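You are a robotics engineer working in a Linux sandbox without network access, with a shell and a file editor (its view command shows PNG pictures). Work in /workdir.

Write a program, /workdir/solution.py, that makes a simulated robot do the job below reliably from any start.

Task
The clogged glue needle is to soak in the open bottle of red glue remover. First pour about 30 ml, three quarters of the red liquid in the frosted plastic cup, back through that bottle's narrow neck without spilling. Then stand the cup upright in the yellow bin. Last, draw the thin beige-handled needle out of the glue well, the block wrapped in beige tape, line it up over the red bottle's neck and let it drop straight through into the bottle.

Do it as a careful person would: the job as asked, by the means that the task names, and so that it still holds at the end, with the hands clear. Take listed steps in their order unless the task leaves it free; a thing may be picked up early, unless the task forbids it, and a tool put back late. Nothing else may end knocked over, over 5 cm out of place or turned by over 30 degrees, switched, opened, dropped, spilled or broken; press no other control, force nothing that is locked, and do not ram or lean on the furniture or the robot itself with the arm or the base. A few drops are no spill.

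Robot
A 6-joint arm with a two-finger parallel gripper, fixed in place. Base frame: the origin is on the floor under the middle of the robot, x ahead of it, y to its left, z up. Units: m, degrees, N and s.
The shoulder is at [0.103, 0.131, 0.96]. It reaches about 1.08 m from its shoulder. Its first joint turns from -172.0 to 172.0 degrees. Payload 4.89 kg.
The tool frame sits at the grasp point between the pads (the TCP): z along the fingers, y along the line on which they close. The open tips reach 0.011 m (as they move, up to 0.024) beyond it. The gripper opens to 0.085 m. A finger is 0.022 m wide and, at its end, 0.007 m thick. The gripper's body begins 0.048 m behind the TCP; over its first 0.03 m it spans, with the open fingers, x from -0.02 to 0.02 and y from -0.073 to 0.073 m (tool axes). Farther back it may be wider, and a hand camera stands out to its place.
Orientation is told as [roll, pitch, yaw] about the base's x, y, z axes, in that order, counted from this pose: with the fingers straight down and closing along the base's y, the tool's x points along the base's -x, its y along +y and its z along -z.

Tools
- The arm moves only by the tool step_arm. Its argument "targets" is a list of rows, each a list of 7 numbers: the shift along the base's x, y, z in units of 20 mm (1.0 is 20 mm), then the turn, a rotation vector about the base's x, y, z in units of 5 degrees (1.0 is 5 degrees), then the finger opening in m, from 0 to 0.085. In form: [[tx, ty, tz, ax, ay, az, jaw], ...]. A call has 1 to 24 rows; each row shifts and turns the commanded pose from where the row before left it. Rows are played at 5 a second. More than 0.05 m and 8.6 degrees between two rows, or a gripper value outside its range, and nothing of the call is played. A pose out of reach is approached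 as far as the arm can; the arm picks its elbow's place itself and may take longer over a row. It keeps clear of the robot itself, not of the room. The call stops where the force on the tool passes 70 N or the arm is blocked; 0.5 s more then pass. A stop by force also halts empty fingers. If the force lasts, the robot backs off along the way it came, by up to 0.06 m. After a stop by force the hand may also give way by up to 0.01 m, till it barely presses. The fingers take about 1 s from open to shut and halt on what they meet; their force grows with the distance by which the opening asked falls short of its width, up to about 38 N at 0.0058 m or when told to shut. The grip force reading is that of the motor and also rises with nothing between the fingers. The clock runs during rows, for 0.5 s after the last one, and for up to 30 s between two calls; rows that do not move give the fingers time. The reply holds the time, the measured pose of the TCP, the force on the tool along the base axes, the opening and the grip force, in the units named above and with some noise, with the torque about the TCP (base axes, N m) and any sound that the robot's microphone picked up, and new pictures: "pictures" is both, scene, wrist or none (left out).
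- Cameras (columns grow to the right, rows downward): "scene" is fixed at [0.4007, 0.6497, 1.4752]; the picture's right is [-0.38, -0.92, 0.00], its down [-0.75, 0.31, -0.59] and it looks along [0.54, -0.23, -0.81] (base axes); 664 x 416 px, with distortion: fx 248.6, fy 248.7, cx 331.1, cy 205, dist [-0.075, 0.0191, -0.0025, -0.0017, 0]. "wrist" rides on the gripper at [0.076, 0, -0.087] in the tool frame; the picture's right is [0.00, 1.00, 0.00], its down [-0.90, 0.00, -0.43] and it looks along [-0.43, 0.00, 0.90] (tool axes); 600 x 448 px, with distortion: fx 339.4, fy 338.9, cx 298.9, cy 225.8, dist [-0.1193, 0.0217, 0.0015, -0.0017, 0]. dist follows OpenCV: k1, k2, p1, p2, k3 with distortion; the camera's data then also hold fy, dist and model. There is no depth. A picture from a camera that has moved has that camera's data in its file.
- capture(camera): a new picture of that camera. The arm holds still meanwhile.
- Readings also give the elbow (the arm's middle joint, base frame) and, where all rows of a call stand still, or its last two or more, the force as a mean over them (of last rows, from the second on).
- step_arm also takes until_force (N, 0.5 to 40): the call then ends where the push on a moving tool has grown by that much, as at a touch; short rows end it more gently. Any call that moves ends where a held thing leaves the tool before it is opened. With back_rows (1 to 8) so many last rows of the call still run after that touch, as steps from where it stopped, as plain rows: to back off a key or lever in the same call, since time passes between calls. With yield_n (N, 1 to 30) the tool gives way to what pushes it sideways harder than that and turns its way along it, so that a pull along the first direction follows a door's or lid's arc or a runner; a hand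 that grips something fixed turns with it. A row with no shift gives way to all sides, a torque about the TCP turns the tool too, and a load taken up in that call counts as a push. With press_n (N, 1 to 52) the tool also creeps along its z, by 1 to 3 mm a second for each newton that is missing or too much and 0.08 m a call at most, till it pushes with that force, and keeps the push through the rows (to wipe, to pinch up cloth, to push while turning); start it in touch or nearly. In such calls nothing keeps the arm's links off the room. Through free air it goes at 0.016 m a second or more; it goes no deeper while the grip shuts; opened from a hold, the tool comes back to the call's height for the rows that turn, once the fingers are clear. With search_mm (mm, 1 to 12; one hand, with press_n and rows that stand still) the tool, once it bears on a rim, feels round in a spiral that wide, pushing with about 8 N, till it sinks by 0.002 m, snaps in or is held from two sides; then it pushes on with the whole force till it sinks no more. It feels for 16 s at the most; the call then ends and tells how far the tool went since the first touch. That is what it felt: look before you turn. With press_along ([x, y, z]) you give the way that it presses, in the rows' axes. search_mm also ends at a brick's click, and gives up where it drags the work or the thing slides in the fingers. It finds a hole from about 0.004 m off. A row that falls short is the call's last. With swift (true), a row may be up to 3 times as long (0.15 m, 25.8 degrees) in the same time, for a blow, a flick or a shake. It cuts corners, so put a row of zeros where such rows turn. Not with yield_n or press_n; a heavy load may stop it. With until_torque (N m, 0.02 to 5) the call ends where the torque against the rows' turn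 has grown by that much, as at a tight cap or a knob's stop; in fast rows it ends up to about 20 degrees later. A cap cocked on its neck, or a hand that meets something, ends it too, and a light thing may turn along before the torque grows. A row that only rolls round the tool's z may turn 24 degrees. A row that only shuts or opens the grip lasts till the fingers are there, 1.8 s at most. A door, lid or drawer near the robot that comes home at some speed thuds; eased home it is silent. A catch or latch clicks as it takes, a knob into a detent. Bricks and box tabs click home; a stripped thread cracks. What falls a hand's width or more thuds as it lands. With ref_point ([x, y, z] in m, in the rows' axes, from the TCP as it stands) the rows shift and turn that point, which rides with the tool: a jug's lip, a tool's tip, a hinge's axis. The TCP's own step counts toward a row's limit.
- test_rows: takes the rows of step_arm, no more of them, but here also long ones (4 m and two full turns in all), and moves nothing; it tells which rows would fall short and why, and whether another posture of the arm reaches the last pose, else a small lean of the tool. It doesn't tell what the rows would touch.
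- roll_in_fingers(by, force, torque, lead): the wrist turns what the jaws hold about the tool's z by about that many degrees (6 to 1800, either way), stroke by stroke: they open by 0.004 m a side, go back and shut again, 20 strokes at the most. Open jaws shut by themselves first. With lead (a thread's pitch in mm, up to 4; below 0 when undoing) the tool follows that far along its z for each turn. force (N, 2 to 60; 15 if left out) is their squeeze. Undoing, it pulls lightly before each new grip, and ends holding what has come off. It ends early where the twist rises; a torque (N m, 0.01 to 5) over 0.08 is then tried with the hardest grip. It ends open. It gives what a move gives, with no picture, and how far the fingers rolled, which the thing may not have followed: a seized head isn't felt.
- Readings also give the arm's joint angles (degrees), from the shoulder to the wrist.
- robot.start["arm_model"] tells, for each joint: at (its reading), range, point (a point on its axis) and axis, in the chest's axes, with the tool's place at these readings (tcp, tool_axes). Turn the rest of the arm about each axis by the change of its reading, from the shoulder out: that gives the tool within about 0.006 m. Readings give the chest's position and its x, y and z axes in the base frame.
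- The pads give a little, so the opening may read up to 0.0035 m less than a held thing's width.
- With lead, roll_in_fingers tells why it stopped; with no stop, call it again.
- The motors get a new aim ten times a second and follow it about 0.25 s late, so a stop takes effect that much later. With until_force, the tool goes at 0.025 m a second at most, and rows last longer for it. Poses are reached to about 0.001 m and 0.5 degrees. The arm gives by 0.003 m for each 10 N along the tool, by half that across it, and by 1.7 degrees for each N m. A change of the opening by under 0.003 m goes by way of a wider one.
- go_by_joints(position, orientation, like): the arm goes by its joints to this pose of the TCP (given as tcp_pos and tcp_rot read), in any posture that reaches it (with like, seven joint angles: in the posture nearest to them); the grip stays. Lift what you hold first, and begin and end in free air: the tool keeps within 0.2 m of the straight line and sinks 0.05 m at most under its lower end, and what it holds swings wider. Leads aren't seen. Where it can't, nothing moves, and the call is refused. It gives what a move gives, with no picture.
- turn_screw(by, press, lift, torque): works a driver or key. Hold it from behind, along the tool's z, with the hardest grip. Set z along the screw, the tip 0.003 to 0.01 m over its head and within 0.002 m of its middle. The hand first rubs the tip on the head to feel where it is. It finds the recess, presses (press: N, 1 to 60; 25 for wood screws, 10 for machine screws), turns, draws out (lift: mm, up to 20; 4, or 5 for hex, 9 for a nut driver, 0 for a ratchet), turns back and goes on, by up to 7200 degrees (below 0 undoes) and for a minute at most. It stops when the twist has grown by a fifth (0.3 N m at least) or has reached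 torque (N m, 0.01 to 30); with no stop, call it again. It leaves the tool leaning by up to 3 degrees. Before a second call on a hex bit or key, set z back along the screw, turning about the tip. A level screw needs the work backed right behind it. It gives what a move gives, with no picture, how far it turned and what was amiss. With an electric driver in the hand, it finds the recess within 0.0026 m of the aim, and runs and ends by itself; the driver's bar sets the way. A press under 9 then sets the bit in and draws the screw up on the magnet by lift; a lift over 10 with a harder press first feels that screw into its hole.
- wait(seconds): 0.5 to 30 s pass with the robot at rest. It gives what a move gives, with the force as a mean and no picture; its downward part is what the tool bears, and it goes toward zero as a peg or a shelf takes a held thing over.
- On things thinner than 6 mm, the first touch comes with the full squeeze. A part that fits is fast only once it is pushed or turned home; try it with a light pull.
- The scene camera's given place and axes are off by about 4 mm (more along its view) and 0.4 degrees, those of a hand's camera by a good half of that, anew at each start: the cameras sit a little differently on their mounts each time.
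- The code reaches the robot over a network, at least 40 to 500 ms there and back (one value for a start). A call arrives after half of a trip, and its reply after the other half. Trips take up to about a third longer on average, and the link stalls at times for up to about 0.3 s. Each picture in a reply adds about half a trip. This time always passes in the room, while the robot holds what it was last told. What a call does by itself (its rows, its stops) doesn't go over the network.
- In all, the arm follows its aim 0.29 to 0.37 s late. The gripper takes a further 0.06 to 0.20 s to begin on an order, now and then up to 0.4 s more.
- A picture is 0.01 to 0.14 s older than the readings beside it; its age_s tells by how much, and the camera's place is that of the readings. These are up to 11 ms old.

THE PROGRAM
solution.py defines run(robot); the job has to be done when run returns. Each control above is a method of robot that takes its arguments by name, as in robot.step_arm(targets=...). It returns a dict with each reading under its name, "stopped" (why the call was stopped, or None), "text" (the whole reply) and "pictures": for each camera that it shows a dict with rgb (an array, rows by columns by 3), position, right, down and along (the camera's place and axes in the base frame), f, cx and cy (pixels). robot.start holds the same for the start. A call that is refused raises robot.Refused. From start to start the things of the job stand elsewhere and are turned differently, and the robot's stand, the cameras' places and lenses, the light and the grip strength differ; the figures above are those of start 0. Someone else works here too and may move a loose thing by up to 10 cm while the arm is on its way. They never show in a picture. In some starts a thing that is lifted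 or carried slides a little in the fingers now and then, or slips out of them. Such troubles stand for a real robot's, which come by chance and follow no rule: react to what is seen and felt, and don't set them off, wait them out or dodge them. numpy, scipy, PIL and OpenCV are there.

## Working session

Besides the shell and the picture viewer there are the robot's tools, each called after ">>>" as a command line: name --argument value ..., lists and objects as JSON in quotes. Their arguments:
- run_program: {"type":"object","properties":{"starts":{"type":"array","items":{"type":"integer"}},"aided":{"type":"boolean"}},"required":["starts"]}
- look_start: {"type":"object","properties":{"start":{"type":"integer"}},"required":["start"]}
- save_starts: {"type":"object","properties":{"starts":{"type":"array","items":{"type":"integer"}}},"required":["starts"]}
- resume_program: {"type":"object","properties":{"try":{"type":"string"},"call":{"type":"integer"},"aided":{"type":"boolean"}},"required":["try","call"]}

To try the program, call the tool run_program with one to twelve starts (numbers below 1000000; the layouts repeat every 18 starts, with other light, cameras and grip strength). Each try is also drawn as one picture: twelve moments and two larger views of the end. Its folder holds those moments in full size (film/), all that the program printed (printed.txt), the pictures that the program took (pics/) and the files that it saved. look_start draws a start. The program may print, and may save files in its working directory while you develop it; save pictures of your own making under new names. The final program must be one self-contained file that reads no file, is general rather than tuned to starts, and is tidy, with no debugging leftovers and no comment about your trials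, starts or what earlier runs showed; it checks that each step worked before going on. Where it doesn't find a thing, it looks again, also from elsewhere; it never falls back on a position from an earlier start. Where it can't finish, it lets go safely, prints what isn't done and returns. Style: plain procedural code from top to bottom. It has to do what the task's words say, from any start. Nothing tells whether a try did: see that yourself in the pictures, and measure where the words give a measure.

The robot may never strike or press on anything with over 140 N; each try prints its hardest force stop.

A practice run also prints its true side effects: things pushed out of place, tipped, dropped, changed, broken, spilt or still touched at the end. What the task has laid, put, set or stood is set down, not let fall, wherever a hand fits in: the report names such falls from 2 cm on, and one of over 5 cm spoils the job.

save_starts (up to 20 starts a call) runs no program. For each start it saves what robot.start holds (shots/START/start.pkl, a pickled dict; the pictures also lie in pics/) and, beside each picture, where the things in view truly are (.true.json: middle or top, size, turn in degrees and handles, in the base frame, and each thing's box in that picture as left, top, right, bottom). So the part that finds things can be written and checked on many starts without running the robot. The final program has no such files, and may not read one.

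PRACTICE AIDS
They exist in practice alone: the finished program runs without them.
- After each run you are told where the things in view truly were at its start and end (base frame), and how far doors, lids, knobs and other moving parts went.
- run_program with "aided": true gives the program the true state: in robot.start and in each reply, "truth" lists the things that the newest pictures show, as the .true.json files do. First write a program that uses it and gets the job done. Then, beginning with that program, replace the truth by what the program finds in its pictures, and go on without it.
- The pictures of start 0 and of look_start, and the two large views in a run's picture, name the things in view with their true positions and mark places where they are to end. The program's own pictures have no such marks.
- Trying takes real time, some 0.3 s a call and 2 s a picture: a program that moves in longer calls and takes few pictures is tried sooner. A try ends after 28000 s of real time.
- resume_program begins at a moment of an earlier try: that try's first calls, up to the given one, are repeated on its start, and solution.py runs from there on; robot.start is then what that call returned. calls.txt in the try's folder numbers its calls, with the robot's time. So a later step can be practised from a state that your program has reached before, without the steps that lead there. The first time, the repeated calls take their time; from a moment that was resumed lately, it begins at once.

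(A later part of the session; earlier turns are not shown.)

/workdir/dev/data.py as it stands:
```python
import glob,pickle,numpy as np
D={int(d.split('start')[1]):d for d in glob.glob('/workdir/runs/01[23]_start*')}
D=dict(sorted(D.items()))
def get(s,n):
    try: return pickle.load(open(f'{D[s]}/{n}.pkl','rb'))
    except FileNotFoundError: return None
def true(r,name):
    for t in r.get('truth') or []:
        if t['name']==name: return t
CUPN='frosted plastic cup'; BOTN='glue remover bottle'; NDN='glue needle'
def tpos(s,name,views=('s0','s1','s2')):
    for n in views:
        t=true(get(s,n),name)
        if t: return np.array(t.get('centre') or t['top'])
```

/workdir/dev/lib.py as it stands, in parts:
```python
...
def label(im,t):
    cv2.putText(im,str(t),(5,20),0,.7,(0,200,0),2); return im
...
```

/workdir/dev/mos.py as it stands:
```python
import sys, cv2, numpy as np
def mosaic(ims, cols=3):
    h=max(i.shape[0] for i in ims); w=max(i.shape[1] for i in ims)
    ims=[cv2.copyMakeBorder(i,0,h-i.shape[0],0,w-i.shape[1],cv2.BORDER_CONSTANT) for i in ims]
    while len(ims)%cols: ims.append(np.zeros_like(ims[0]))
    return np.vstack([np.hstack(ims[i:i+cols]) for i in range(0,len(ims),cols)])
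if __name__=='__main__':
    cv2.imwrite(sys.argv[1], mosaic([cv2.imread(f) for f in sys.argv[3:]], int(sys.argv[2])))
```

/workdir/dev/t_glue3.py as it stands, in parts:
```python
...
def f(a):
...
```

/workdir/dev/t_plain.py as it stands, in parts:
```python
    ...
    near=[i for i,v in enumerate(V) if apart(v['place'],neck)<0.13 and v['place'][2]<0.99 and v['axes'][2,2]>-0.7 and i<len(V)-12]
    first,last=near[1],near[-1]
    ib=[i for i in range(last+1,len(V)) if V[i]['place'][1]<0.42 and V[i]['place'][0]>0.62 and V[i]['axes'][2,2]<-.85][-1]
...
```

>>> run_program --starts '[84,85,86,87,88,89,90,91,92,93,94,95]'

```text
start 84: the program ran to its end; ended at 243 s after 77 calls; force stops 0; side effects: none; picture: runs/045_start84/film.png
truly, at the start (base frame, m): frosted plastic cup middle [0.286, 0.633, 0.793], turned -28.0 degrees; glue remover bottle middle [0.377, 0.573, 0.816], turned 50.0 degrees; reject bin top [0.769, 0.144, 0.754], turned -51.0 degrees; glue needle middle [0.512, 0.52, 0.788], turned -44.0 degrees; steel tweezers middle [0.453, 0.367, 0.757], turned 123.0 degrees; tweezer arm middle [0.446, 0.364, 0.757], turned to -0.0 degrees (shut 0.0, open 6.0); hook dish middle [0.512, 0.424, 0.757], turned -45.0 degrees; tank hull middle [0.366, 0.462, 0.762], turned -58.0 degrees
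truly, at the end (base frame, m): frosted plastic cup middle [0.768, 0.142, 0.797], turned -157.0 degrees; glue remover bottle middle [0.377, 0.573, 0.816], turned 50.0 degrees; reject bin top [0.769, 0.144, 0.754], turned -51.0 degrees; tank hull middle [0.366, 0.462, 0.762], turned -58.0 degrees; armour plate middle [0.394, 0.547, 0.751], turned 5.0 degrees; black dipping cap middle [0.46, 0.493, 0.754], turned -45.0 degrees; taped glue well middle [0.516, 0.514, 0.769], turned -44.0 degrees; lid middle [0.619, 0.617, 0.868], turned 115.0 degrees; tweezer arm middle [0.446, 0.364, 0.757], turned to -0.0 degrees (shut 0.0, open 6.0); hook dish middle [0.512, 0.424, 0.757], turned -45.0 degrees; steel tweezers middle [0.453, 0.367, 0.757], turned 123.0 degrees; tank hull middle [0.244, 0.734, 0.759], turned 35.0 degrees; spare wheel middle [0.587, 0.542, 0.751], turned -45.0 degrees; glue bottle middle [0.619, 0.617, 0.811], turned 115.0 degrees; hatch cover middle [0.588, 0.486, 0.751], turned 15.0 degrees; hatch cover middle [0.6, 0.507, 0.752], turned -45.0 degrees
truly, parts that move: tweezer arm turns from 0 (shut) to 6 (open) degrees: -0 at the start, -0 to -0 on the way, -0 at the end
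About 31 ml have gone into the bottle.
The cup stands in the bin and the needle is in the bottle.

start 85: the program ran to its end; ended at 242 s after 80 calls; force stops 0; side effects: none; picture: runs/045_start85/film.png
truly, at the start (base frame, m): frosted plastic cup middle [0.44, 0.765, 0.793], turned -175.0 degrees; glue remover bottle middle [0.391, 0.853, 0.816], turned 129.0 degrees; glue needle middle [0.547, 0.556, 0.788], turned -44.0 degrees
truly, at the end (base frame, m): frosted plastic cup middle [0.854, 0.271, 0.797], turned -73.0 degrees; glue remover bottle middle [0.391, 0.853, 0.816], turned 129.0 degrees; tank hull middle [0.279, 0.769, 0.759], turned 35.0 degrees; lid middle [0.601, 0.884, 0.758], turned -45.0 degrees; lid middle [0.654, 0.652, 0.868], turned 115.0 degrees; glue bottle middle [0.654, 0.652, 0.811], turned 115.0 degrees; taped glue well middle [0.549, 0.55, 0.769], turned -45.0 degrees; tank hull middle [0.401, 0.498, 0.762], turned -58.0 degrees; black dipping cap middle [0.495, 0.529, 0.754], turned -45.0 degrees
truly, parts that move: tweezer arm turns from 0 (shut) to 6 (open) degrees: -0 at the start, -0 to -0 on the way, -0 at the end; dial turns from 0 (shut) to 355 (open) degrees: 0 at the start, 0 to 0 on the way, 0 at the end
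About 30 ml have gone into the bottle.
The cup stands in the bin and the needle is in the bottle.

start 86: the program ran to its end; ended at 360 s after 107 calls; force stops 0; side effects: none; picture: runs/045_start86/film.png
truly, at the start (base frame, m): frosted plastic cup middle [0.337, 0.663, 0.793], turned 91.0 degrees; glue remover bottle middle [0.407, 0.849, 0.816], turned -49.0 degrees; reject bin top [0.836, 0.232, 0.754], turned -133.0 degrees; glue needle middle [0.512, 0.52, 0.788], turned -44.0 degrees
truly, at the end (base frame, m): frosted plastic cup middle [0.822, 0.245, 0.797], turned 73.0 degrees; glue remover bottle middle [0.407, 0.849, 0.816], turned -49.0 degrees; reject bin top [0.836, 0.232, 0.754], turned -133.0 degrees; tank hull middle [0.244, 0.734, 0.759], turned 35.0 degrees; lid middle [0.566, 0.849, 0.758], turned -45.0 degrees; glue bottle middle [0.619, 0.617, 0.811], turned 115.0 degrees; taped glue well middle [0.516, 0.513, 0.769], turned -45.0 degrees; black dipping cap middle [0.46, 0.493, 0.754], turned -45.0 degrees; tank hull middle [0.366, 0.462, 0.762], turned -58.0 degrees
truly, parts that move: tweezer arm turns from 0 (shut) to 6 (open) degrees: -0 at the start, -0 to -0 on the way, -0 at the end; dial turns from 0 (shut) to 355 (open) degrees: 0 at the start, 0 to 0 on the way, 0 at the end
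About 29 ml have gone into the bottle.
Trying again: the needle is not in the fingers.
The cup stands in the bin and the needle is in the bottle.

start 87: the program ran to its end; ended at 299 s after 96 calls; force stops 0; side effects: none; picture: runs/045_start87/film.png
truly, at the start (base frame, m): frosted plastic cup middle [0.412, 0.703, 0.793], turned -29.0 degrees; glue remover bottle middle [0.297, 0.605, 0.816], turned 151.0 degrees; glue needle middle [0.477, 0.485, 0.788], turned -44.0 degrees; tank hull middle [0.331, 0.427, 0.762], turned -58.0 degrees; tweezer arm middle [0.411, 0.329, 0.757], turned to -0.0 degrees (shut 0.0, open 6.0); steel tweezers middle [0.417, 0.332, 0.757], turned 123.0 degrees; black dipping cap middle [0.425, 0.458, 0.754], turned -45.0 degrees; taped glue well middle [0.479, 0.479, 0.769], turned -45.0 degrees; hook dish middle [0.477, 0.388, 0.757], turned -45.0 degrees; lid middle [0.584, 0.581, 0.868], turned 115.0 degrees
truly, at the end (base frame, m): frosted plastic cup middle [0.829, 0.229, 0.797], turned -51.0 degrees; glue remover bottle middle [0.297, 0.605, 0.816], turned 151.0 degrees; armour plate middle [0.359, 0.512, 0.751], turned 5.0 degrees; tank hull middle [0.331, 0.427, 0.762], turned -58.0 degrees; tank hull middle [0.209, 0.699, 0.759], turned 35.0 degrees; black dipping cap middle [0.425, 0.458, 0.754], turned -45.0 degrees; taped glue well middle [0.479, 0.479, 0.769], turned -45.0 degrees; lid middle [0.584, 0.581, 0.868], turned 115.0 degrees; tow hook middle [0.45, 0.39, 0.754], turned -159.0 degrees; tow hook middle [0.46, 0.382, 0.754], turned -125.0 degrees; tow hook middle [0.456, 0.379, 0.752], turned -178.0 degrees; tow hook middle [0.455, 0.375, 0.754], turned 18.0 degrees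; tow hook middle [0.457, 0.371, 0.754], turned -67.0 degrees; tow hook middle [0.468, 0.381, 0.754], turned 136.0 degrees; hook dish middle [0.477, 0.388, 0.757], turned -45.0 degrees; tow hook middle [0.465, 0.371, 0.754], turned 62.0 degrees
truly, parts that move: tweezer arm turns from 0 (shut) to 6 (open) degrees: -0 at the start, -0 to -0 on the way, -0 at the end
About 31 ml have gone into the bottle.
Trying again: the needle is not in the fingers.
The cup stands in the bin and the needle is in the bottle.

start 88: the program ran to its end; ended at 332 s after 106 calls; force stops 0; side effects: none; picture: runs/045_start88/film.png
truly, at the start (base frame, m): frosted plastic cup middle [0.472, 0.678, 0.793], turned 176.0 degrees; glue remover bottle middle [0.573, 0.823, 0.816], turned -78.0 degrees; reject bin top [0.93, 0.301, 0.754], turned -124.0 degrees; glue needle middle [0.547, 0.556, 0.788], turned -44.0 degrees
truly, at the end (base frame, m): frosted plastic cup middle [0.929, 0.301, 0.797], turned 20.0 degrees; glue remover bottle middle [0.573, 0.823, 0.816], turned -78.0 degrees; reject bin top [0.93, 0.301, 0.754], turned -124.0 degrees; lid middle [0.654, 0.652, 0.868], turned 115.0 degrees; glue bottle middle [0.654, 0.652, 0.811], turned 115.0 degrees; lid middle [0.601, 0.884, 0.758], turned -45.0 degrees; taped glue well middle [0.55, 0.55, 0.769], turned -44.0 degrees; spare wheel middle [0.656, 0.578, 0.753], turned -45.0 degrees; domed cream lid middle [0.725, 0.596, 0.779], turned -45.0 degrees; hand cream pot middle [0.725, 0.596, 0.759], turned -45.0 degrees; black dipping cap middle [0.495, 0.528, 0.754], turned -45.0 degrees; tank hull middle [0.279, 0.769, 0.759], turned 35.0 degrees; armour plate middle [0.675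, 0.561, 0.752], turned -5.0 degrees; wheel dish middle [0.662, 0.55, 0.757], turned -45.0 degrees; hair tie middle [0.726, 0.593, 0.752]; bag of spare wheels middle [0.77, 0.655, 0.754]
truly, parts that move: tweezer arm turns from 0 (shut) to 6 (open) degrees: -0 at the start, -0 to -0 on the way, -0 at the end
About 32 ml have gone into the bottle.
Trying again: the needle is not in the fingers.
The cup stands in the bin and the needle is in the bottle.

start 89: the program ran to its end; ended at 252 s after 83 calls; force stops 0; side effects: none; picture: runs/045_start89/film.png
truly, at the start (base frame, m): frosted plastic cup middle [0.523, 0.69, 0.793], turned 37.0 degrees; glue remover bottle middle [0.507, 0.892, 0.816], turned -150.0 degrees; glue needle middle [0.547, 0.556, 0.788], turned -44.0 degrees; steel tweezers middle [0.488, 0.403, 0.757], turned 123.0 degrees; tweezer arm middle [0.481, 0.4, 0.757], turned to -0.0 degrees (shut 0.0, open 6.0)
truly, at the end (base frame, m): frosted plastic cup middle [0.921, 0.276, 0.797], turned 82.0 degrees; glue remover bottle middle [0.507, 0.892, 0.816], turned -150.0 degrees; lid middle [0.601, 0.884, 0.758], turned -45.0 degrees; lid middle [0.654, 0.652, 0.868], turned 115.0 degrees; tank hull middle [0.279, 0.769, 0.759], turned 35.0 degrees; glue bottle middle [0.654, 0.652, 0.811], turned 115.0 degrees; taped glue well middle [0.549, 0.549, 0.769], turned -45.0 degrees; black dipping cap middle [0.495, 0.528, 0.754], turned -45.0 degrees; domed cream lid middle [0.725, 0.596, 0.779], turned -45.0 degrees; tank hull middle [0.402, 0.498, 0.762], turned -58.0 degrees; wheel dish middle [0.662, 0.55, 0.757], turned -45.0 degrees; hand cream pot middle [0.725, 0.596, 0.759], turned -45.0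 degrees; bag of spare wheels middle [0.77, 0.655, 0.754]; hook dish middle [0.547, 0.459, 0.757], turned -45.0 degrees
truly, parts that move: tweezer arm turns from 0 (shut) to 6 (open) degrees: -0 at the start, -0 to -0 on the way, -0 at the end; dial turns from 0 (shut) to 355 (open) degrees: 0 at the start, 0 to 0 on the way, 0 at the end; counting scale tare button slides from 0 (shut) to 2 (open) mm: -0 at the start, -0 to -0 on the way, -0 at the end
About 31 ml have gone into the bottle.
The cup stands in the bin and the needle is in the bottle.

start 90: the program ran to its end; ended at 225 s after 79 calls; force stops 0; side effects: none; picture: runs/045_start90/film.png
truly, at the start (base frame, m): frosted plastic cup middle [0.497, 0.601, 0.793], turned -27.0 degrees; glue remover bottle middle [0.568, 0.781, 0.816], turned -6.0 degrees; glue needle middle [0.582, 0.521, 0.788], turned -44.0 degrees
truly, at the end (base frame, m): frosted plastic cup middle [0.829, 0.196, 0.797], turned -108.0 degrees; glue remover bottle middle [0.568, 0.781, 0.816], turned -6.0 degrees; lid middle [0.689, 0.617, 0.868], turned 115.0 degrees; lid middle [0.636, 0.849, 0.758], turned -45.0 degrees; glue bottle middle [0.689, 0.617, 0.811], turned 115.0 degrees; taped glue well middle [0.586, 0.516, 0.769], turned -44.0 degrees; tank hull middle [0.314, 0.734, 0.759], turned 35.0 degrees; spare wheel middle [0.658, 0.542, 0.751], turned -45.0 degrees; spare wheel middle [0.691, 0.543, 0.753], turned -45.0 degrees; black dipping cap middle [0.531, 0.493, 0.754], turned -45.0 degrees; hatch cover middle [0.675, 0.52, 0.752], turned -5.0 degrees; domed cream lid middle [0.76, 0.561, 0.779], turned -45.0 degrees; hatch cover middle [0.688, 0.52, 0.755], turned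 25.0 degrees; spare wheel middle [0.689, 0.521, 0.753], turned -45.0 degrees; wheel dish middle [0.697, 0.515, 0.757], turned -45.0 degrees; armour plate middle [0.71, 0.526, 0.752], turned -5.0 degrees
truly, parts that move: tweezer arm turns from 0 (shut) to 6 (open) degrees: -0 at the start, -0 to -0 on the way, -0 at the end
About 30 ml have gone into the bottle.
The cup stands in the bin and the needle is in the bottle.

start 91: the program ran to its end; ended at 246 s after 82 calls; force stops 0; side effects: none; picture: runs/045_start91/film.png
truly, at the start (base frame, m): frosted plastic cup middle [0.543, 0.652, 0.793], turned 138.0 degrees; glue remover bottle middle [0.742, 0.697, 0.816], turned -67.0 degrees; glue needle middle [0.583, 0.52, 0.788], turned -44.0 degrees
truly, at the end (base frame, m): frosted plastic cup middle [0.855, 0.179, 0.797], turned -6.0 degrees; glue remover bottle middle [0.742, 0.697, 0.816], turned -67.0 degrees; lid middle [0.69, 0.617, 0.868], turned 115.0 degrees; glue bottle middle [0.69, 0.617, 0.811], turned 115.0 degrees; domed cream lid middle [0.76, 0.56, 0.779], turned -45.0 degrees; hand cream pot middle [0.76, 0.56, 0.759], turned -45.0 degrees; bag of spare wheels middle [0.806, 0.619, 0.754]; spare wheel middle [0.692, 0.543, 0.753], turned -45.0 degrees; hair tie middle [0.761, 0.558, 0.752]; armour plate middle [0.711, 0.526, 0.752], turned -5.0 degrees; rolled tape stub middle [0.728, 0.523, 0.754], turned -42.0 degrees; wheel dish middle [0.697, 0.515, 0.757], turned -45.0 degrees; hatch cover middle [0.716, 0.516, 0.752], turned -45.0 degrees; armour plate middle [0.724, 0.515, 0.752], turned -25.0 degrees; stowage box middle [0.725, 0.505, 0.753], turned 80.0 degrees; hatch cover middle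 [0.726, 0.497, 0.752], turned -45.0 degrees
truly, parts that move: tweezer arm turns from 0 (shut) to 6 (open) degrees: -0 at the start, -0 to -0 on the way, -0 at the end
About 28 ml have gone into the bottle.
The cup stands in the bin and the needle is in the bottle.

start 92: the program ran to its end; ended at 231 s after 79 calls; force stops 0; side effects: none; picture: runs/045_start92/film.png
truly, at the start (base frame, m): frosted plastic cup middle [0.42, 0.758, 0.793], turned -1.0 degrees; glue remover bottle middle [0.327, 0.582, 0.816], turned -80.0 degrees; reject bin top [0.775, 0.16, 0.754], turned -68.0 degrees; glue needle middle [0.512, 0.52, 0.788], turned -44.0 degrees
truly, at the end (base frame, m): glue remover bottle middle [0.327, 0.582, 0.816], turned -80.0 degrees; tank hull middle [0.366, 0.463, 0.762], turned -58.0 degrees; armour plate middle [0.394, 0.547, 0.751], turned 5.0 degrees; black dipping cap middle [0.46, 0.493, 0.754], turned -45.0 degrees; taped glue well middle [0.514, 0.512, 0.769], turned -46.0 degrees; tank hull middle [0.244, 0.734, 0.759], turned 35.0 degrees; tweezer arm middle [0.446, 0.364, 0.757], turned to -0.0 degrees (shut 0.0, open 6.0); steel tweezers middle [0.452, 0.368, 0.757], turned 123.0 degrees; hook dish middle [0.512, 0.424, 0.757], turned -45.0 degrees; lid middle [0.619, 0.617, 0.868], turned 115.0 degrees; spare wheel middle [0.587, 0.542, 0.751], turned -45.0 degrees; hatch cover middle [0.588, 0.487, 0.751], turned 15.0 degrees; glue bottle middle [0.619, 0.617, 0.811], turned 115.0 degrees; hatch cover middle [0.6, 0.507, 0.752], turned -45.0 degrees; hatch cover middle [0.604, 0.52, 0.752], turned -5.0 degrees; stowage box middle [0.61, 0.488, 0.753], turned -45.0 degrees
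truly, parts that move: tweezer arm turns from 0 (shut) to 6 (open) degrees: -0 at the start, -0 to -0 on the way, -0 at the end
About 29 ml have gone into the bottle.
The cup stands in the bin and the needle is in the bottle.

start 93: the program ran to its end; ended at 253 s after 80 calls; force stops 0; side effects: none; picture: runs/045_start93/film.png
truly, at the start (base frame, m): frosted plastic cup middle [0.366, 0.604, 0.793], turned 112.0 degrees; glue remover bottle middle [0.344, 0.834, 0.816], turned -163.0 degrees; glue needle middle [0.512, 0.52, 0.788], turned -44.0 degrees; tweezer arm middle [0.446, 0.364, 0.757], turned to -0.0 degrees (shut 0.0, open 6.0); steel tweezers middle [0.453, 0.367, 0.757], turned 123.0 degrees; tank hull middle [0.366, 0.462, 0.762], turned -58.0 degrees; hook dish middle [0.512, 0.424, 0.757], turned -45.0 degrees; black dipping cap middle [0.46, 0.493, 0.754], turned -45.0 degrees; lid middle [0.619, 0.617, 0.868], turned 115.0 degrees; taped glue well middle [0.514, 0.514, 0.769], turned -45.0 degrees; armour plate middle [0.394, 0.547, 0.751], turned 5.0 degrees; plate dish middle [0.611, 0.422, 0.757], turned -45.0 degrees; hatch dish middle [0.641, 0.329, 0.757], turned -45.0 degrees
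truly, at the end (base frame, m): frosted plastic cup middle [0.905, 0.22, 0.797], turned -165.0 degrees; glue remover bottle middle [0.344, 0.834, 0.816], turned -163.0 degrees; tank hull middle [0.244, 0.734, 0.759], turned 35.0 degrees; lid middle [0.566, 0.849, 0.758], turned -45.0 degrees; lid middle [0.619, 0.617, 0.868], turned 115.0 degrees; glue bottle middle [0.619, 0.617, 0.811], turned 115.0 degrees; taped glue well middle [0.514, 0.514, 0.769], turned -45.0 degrees; tank hull middle [0.366, 0.462, 0.762], turned -58.0 degrees; black dipping cap middle [0.46, 0.493, 0.754], turned -45.0 degrees
truly, parts that move: tweezer arm turns from 0 (shut) to 6 (open) degrees: -0 at the start, -0 to -0 on the way, -0 at the end; dial turns from 0 (shut) to 355 (open) degrees: 0 at the start, 0 to 0 on the way, 0 at the end; counting scale tare button slides from 0 (shut) to 2 (open) mm: -0 at the start, -0 to -0 on the way, -0 at the end
About 30 ml have gone into the bottle.
The cup stands in the bin and the needle is in the bottle.

start 94: the program ran to its end; ended at 238 s after 80 calls; force stops 0; side effects: none; picture: runs/045_start94/film.png
truly, at the start (base frame, m): frosted plastic cup middle [0.394, 0.763, 0.793], turned 0.0 degrees; glue remover bottle middle [0.57, 0.74, 0.816], turned -131.0 degrees; reject bin top [0.844, 0.258, 0.754], turned -23.0 degrees; glue needle middle [0.512, 0.52, 0.788], turned -44.0 degrees
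truly, at the end (base frame, m): frosted plastic cup middle [0.842, 0.256, 0.797], turned 36.0 degrees; glue remover bottle middle [0.57, 0.74, 0.816], turned -131.0 degrees; reject bin top [0.844, 0.258, 0.754], turned -23.0 degrees; lid middle [0.619, 0.617, 0.868], turned 115.0 degrees; glue bottle middle [0.619, 0.617, 0.811], turned 115.0 degrees; lid middle [0.566, 0.849, 0.758], turned -45.0 degrees; spare wheel middle [0.587, 0.542, 0.751], turned -45.0 degrees; taped glue well middle [0.517, 0.512, 0.769], turned -45.0 degrees; domed cream lid middle [0.689, 0.56, 0.779], turned -45.0 degrees; spare wheel middle [0.621, 0.543, 0.753], turned -45.0 degrees; hatch cover middle [0.605, 0.52, 0.752], turned -5.0 degrees; hand cream pot middle [0.689, 0.56, 0.759], turned -45.0 degrees; hatch cover middle [0.618, 0.52, 0.755], turned 25.0 degrees; spare wheel middle [0.619, 0.52, 0.753], turned -45.0 degrees; armour plate middle [0.64, 0.526, 0.752], turned -5.0 degrees; wheel dish middle [0.627, 0.515, 0.757], turned -45.0 degrees
truly, parts that move: tweezer arm turns from 0 (shut) to 6 (open) degrees: -0 at the start, -0 to -0 on the way, -0 at the end; counting scale tare button slides from 0 (shut) to 2 (open) mm: -0 at the start, -0 to -0 on the way, -0 at the end
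About 29 ml have gone into the bottle.
The cup stands in the bin and the needle is in the bottle.

start 95: the program ran to its end; ended at 228 s after 79 calls; force stops 0; side effects: none; picture: runs/045_start95/film.png
truly, at the start (base frame, m): frosted plastic cup middle [0.293, 0.813, 0.793], turned 26.0 degrees; glue remover bottle middle [0.25, 0.602, 0.816], turned 139.0 degrees; reject bin top [0.721, 0.225, 0.754], turned -67.0 degrees; glue needle middle [0.441, 0.52, 0.788], turned -44.0 degrees
truly, at the end (base frame, m): frosted plastic cup middle [0.72, 0.224, 0.797], turned -174.0 degrees; glue remover bottle middle [0.25, 0.602, 0.816], turned 139.0 degrees; tank hull middle [0.296, 0.462, 0.762], turned -58.0 degrees; armour plate middle [0.324, 0.547, 0.751], turned 5.0 degrees; black dipping cap middle [0.389, 0.493, 0.754], turned -45.0 degrees; tank hull middle [0.173, 0.734, 0.759], turned 35.0 degrees; taped glue well middle [0.443, 0.514, 0.769], turned -45.0 degrees; tweezer arm middle [0.375, 0.364, 0.757], turned to -0.0 degrees (shut 0.0, open 6.0); lid middle [0.548, 0.617, 0.868], turned 115.0 degrees; hook dish middle [0.441, 0.424, 0.757], turned -45.0 degrees; steel tweezers middle [0.382, 0.367, 0.757], turned 123.0 degrees; spare wheel middle [0.517, 0.542, 0.751], turned -45.0 degrees; glue bottle middle [0.548, 0.617, 0.811], turned 115.0 degrees; hatch cover middle [0.517, 0.486, 0.751], turned 15.0 degrees; hatch cover middle [0.529, 0.507, 0.752], turned -45.0 degrees; hatch cover middle [0.534, 0.52, 0.752], turned -5.0 degrees
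truly, parts that move: dial turns from 0 (shut) to 355 (open) degrees: 0 at the start, 0 to 0 on the way, 0 at the end; tweezer arm turns from 0 (shut) to 6 (open) degrees: -0 at the start, -0 to -0 on the way, -0 at the end
About 28 ml have gone into the bottle.
The cup stands in the bin and the needle is in the bottle.
```

```bash
cd /workdir/dev && sed -i 's/^    first,last=near\[1\],near\[-1\]/    near=[i for k,i in enumerate(near) if i==near[0]+k]; first,last=near[1],near[-1]/' t_plain.py && python3 t_plain.py 45 && python3 - <<'E'
from lib import *
ims=[]
for s in (86,87,88):
    F=sorted(glob.glob(f'/workdir/runs/045_start{s}/pics/*wrist.png'))[-15:-5]
    ims+=[label(cv2.resize(np.ascontiguousarray(cv2.imread(f)[::-1,::-1][80:380,130:470]),(250,220),interpolation=cv2.INTER_AREA),f'{s} '+f[-13:-10]) for f in F]
cv2.imwrite('/workdir/pics/m3.png',mosaic(ims,5))
E
```

```text
(no output)
```

View /workdir/pics/m.png

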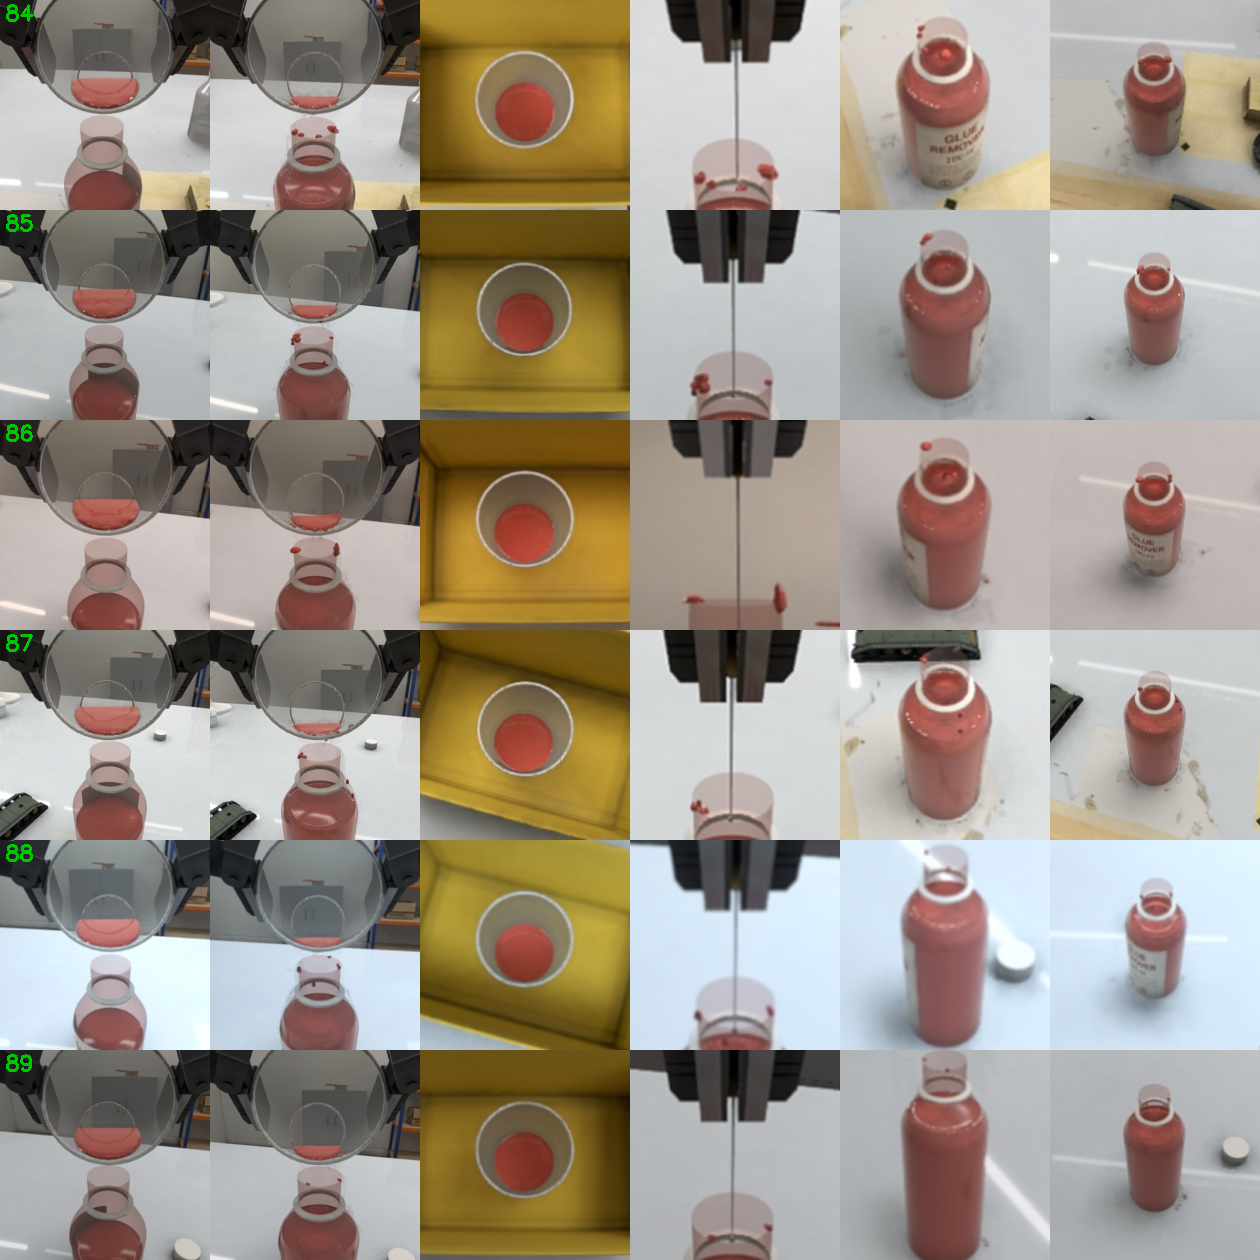

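View /workdir/pics/m2.png

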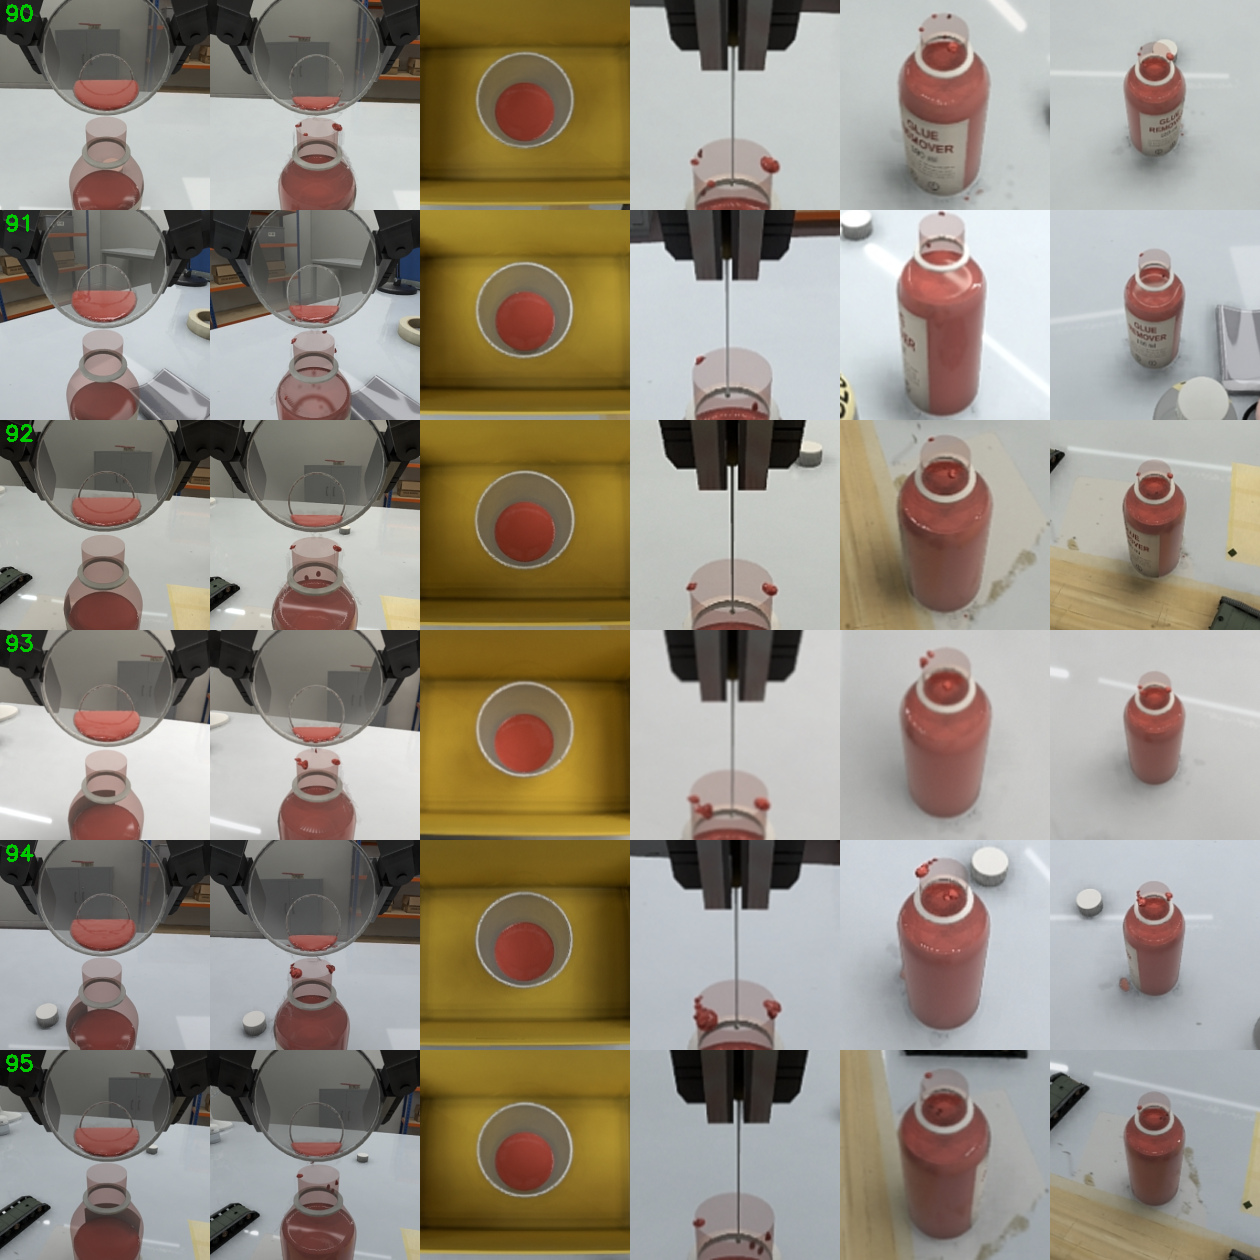

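View /workdir/pics/m3.png

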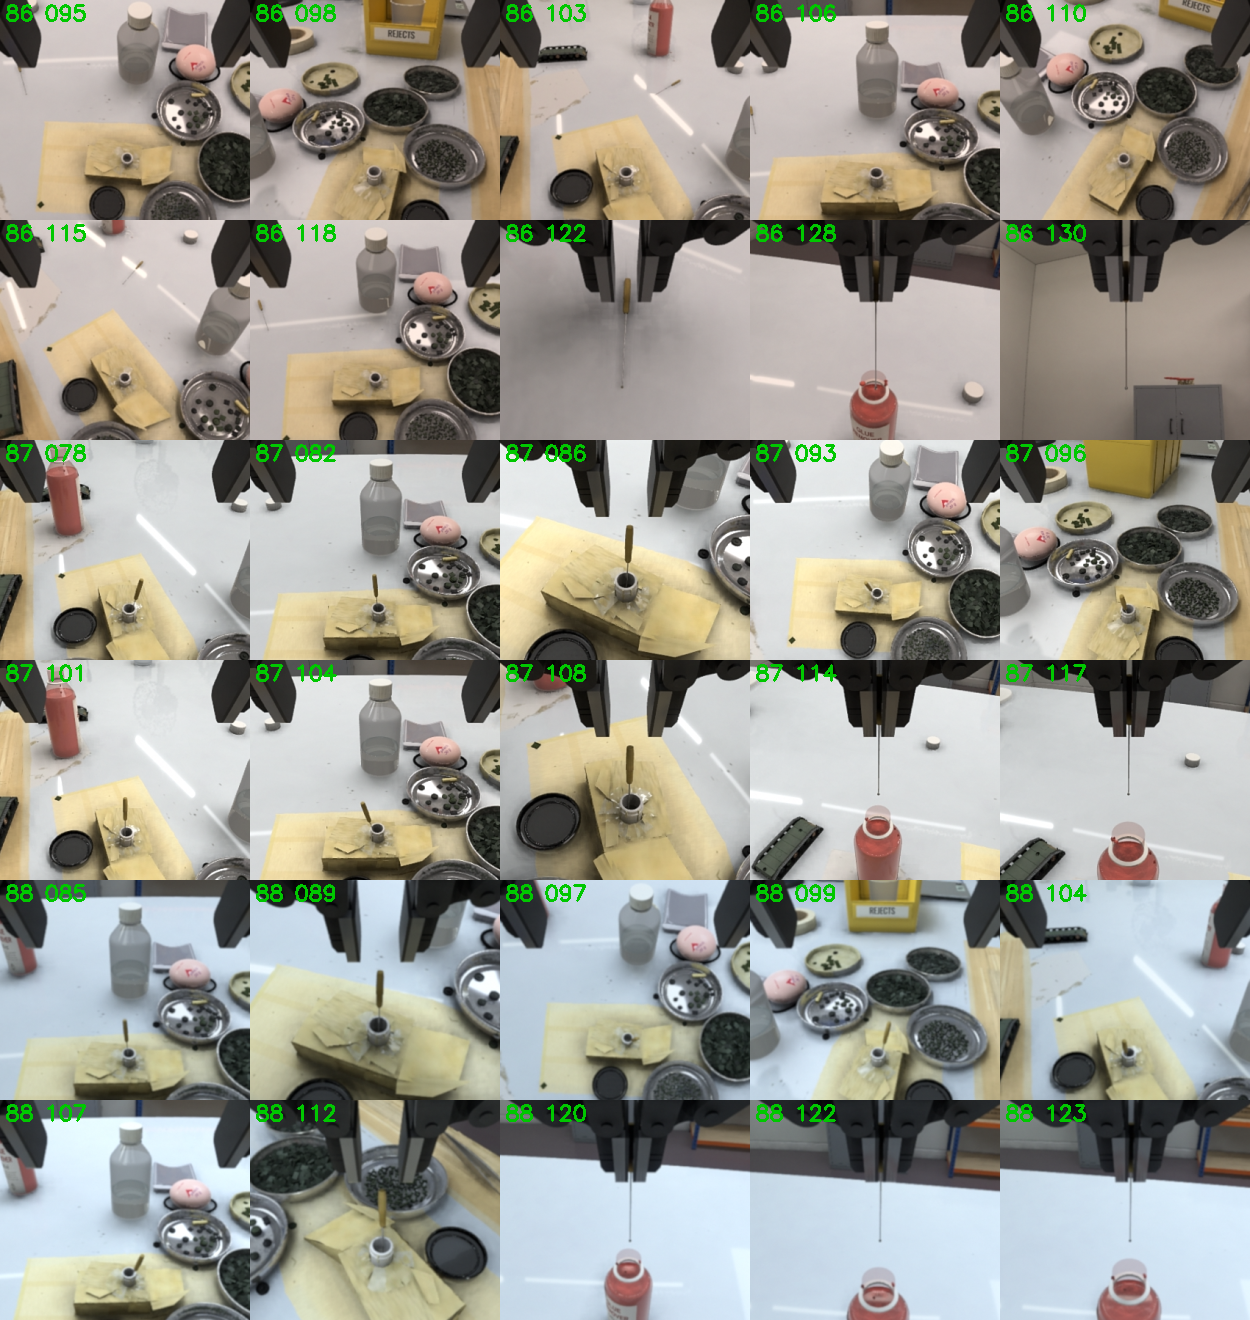

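```bash
cd /workdir && md5sum solution.py runs/045_start95/solution.py && grep -nE "^import|^from|open\(|truth|pickle|imwrite" solution.py
```

```text
d327c808f1c14c55ab9165b21b97c412  solution.py
d327c808f1c14c55ab9165b21b97c412  runs/045_start95/solution.py
6:import cv2
7:import numpy as np
8:from scipy.ndimage import gaussian_filter1d
9:from scipy.optimize import brentq, minimize
10:from scipy.spatial.transform import Rotation
```

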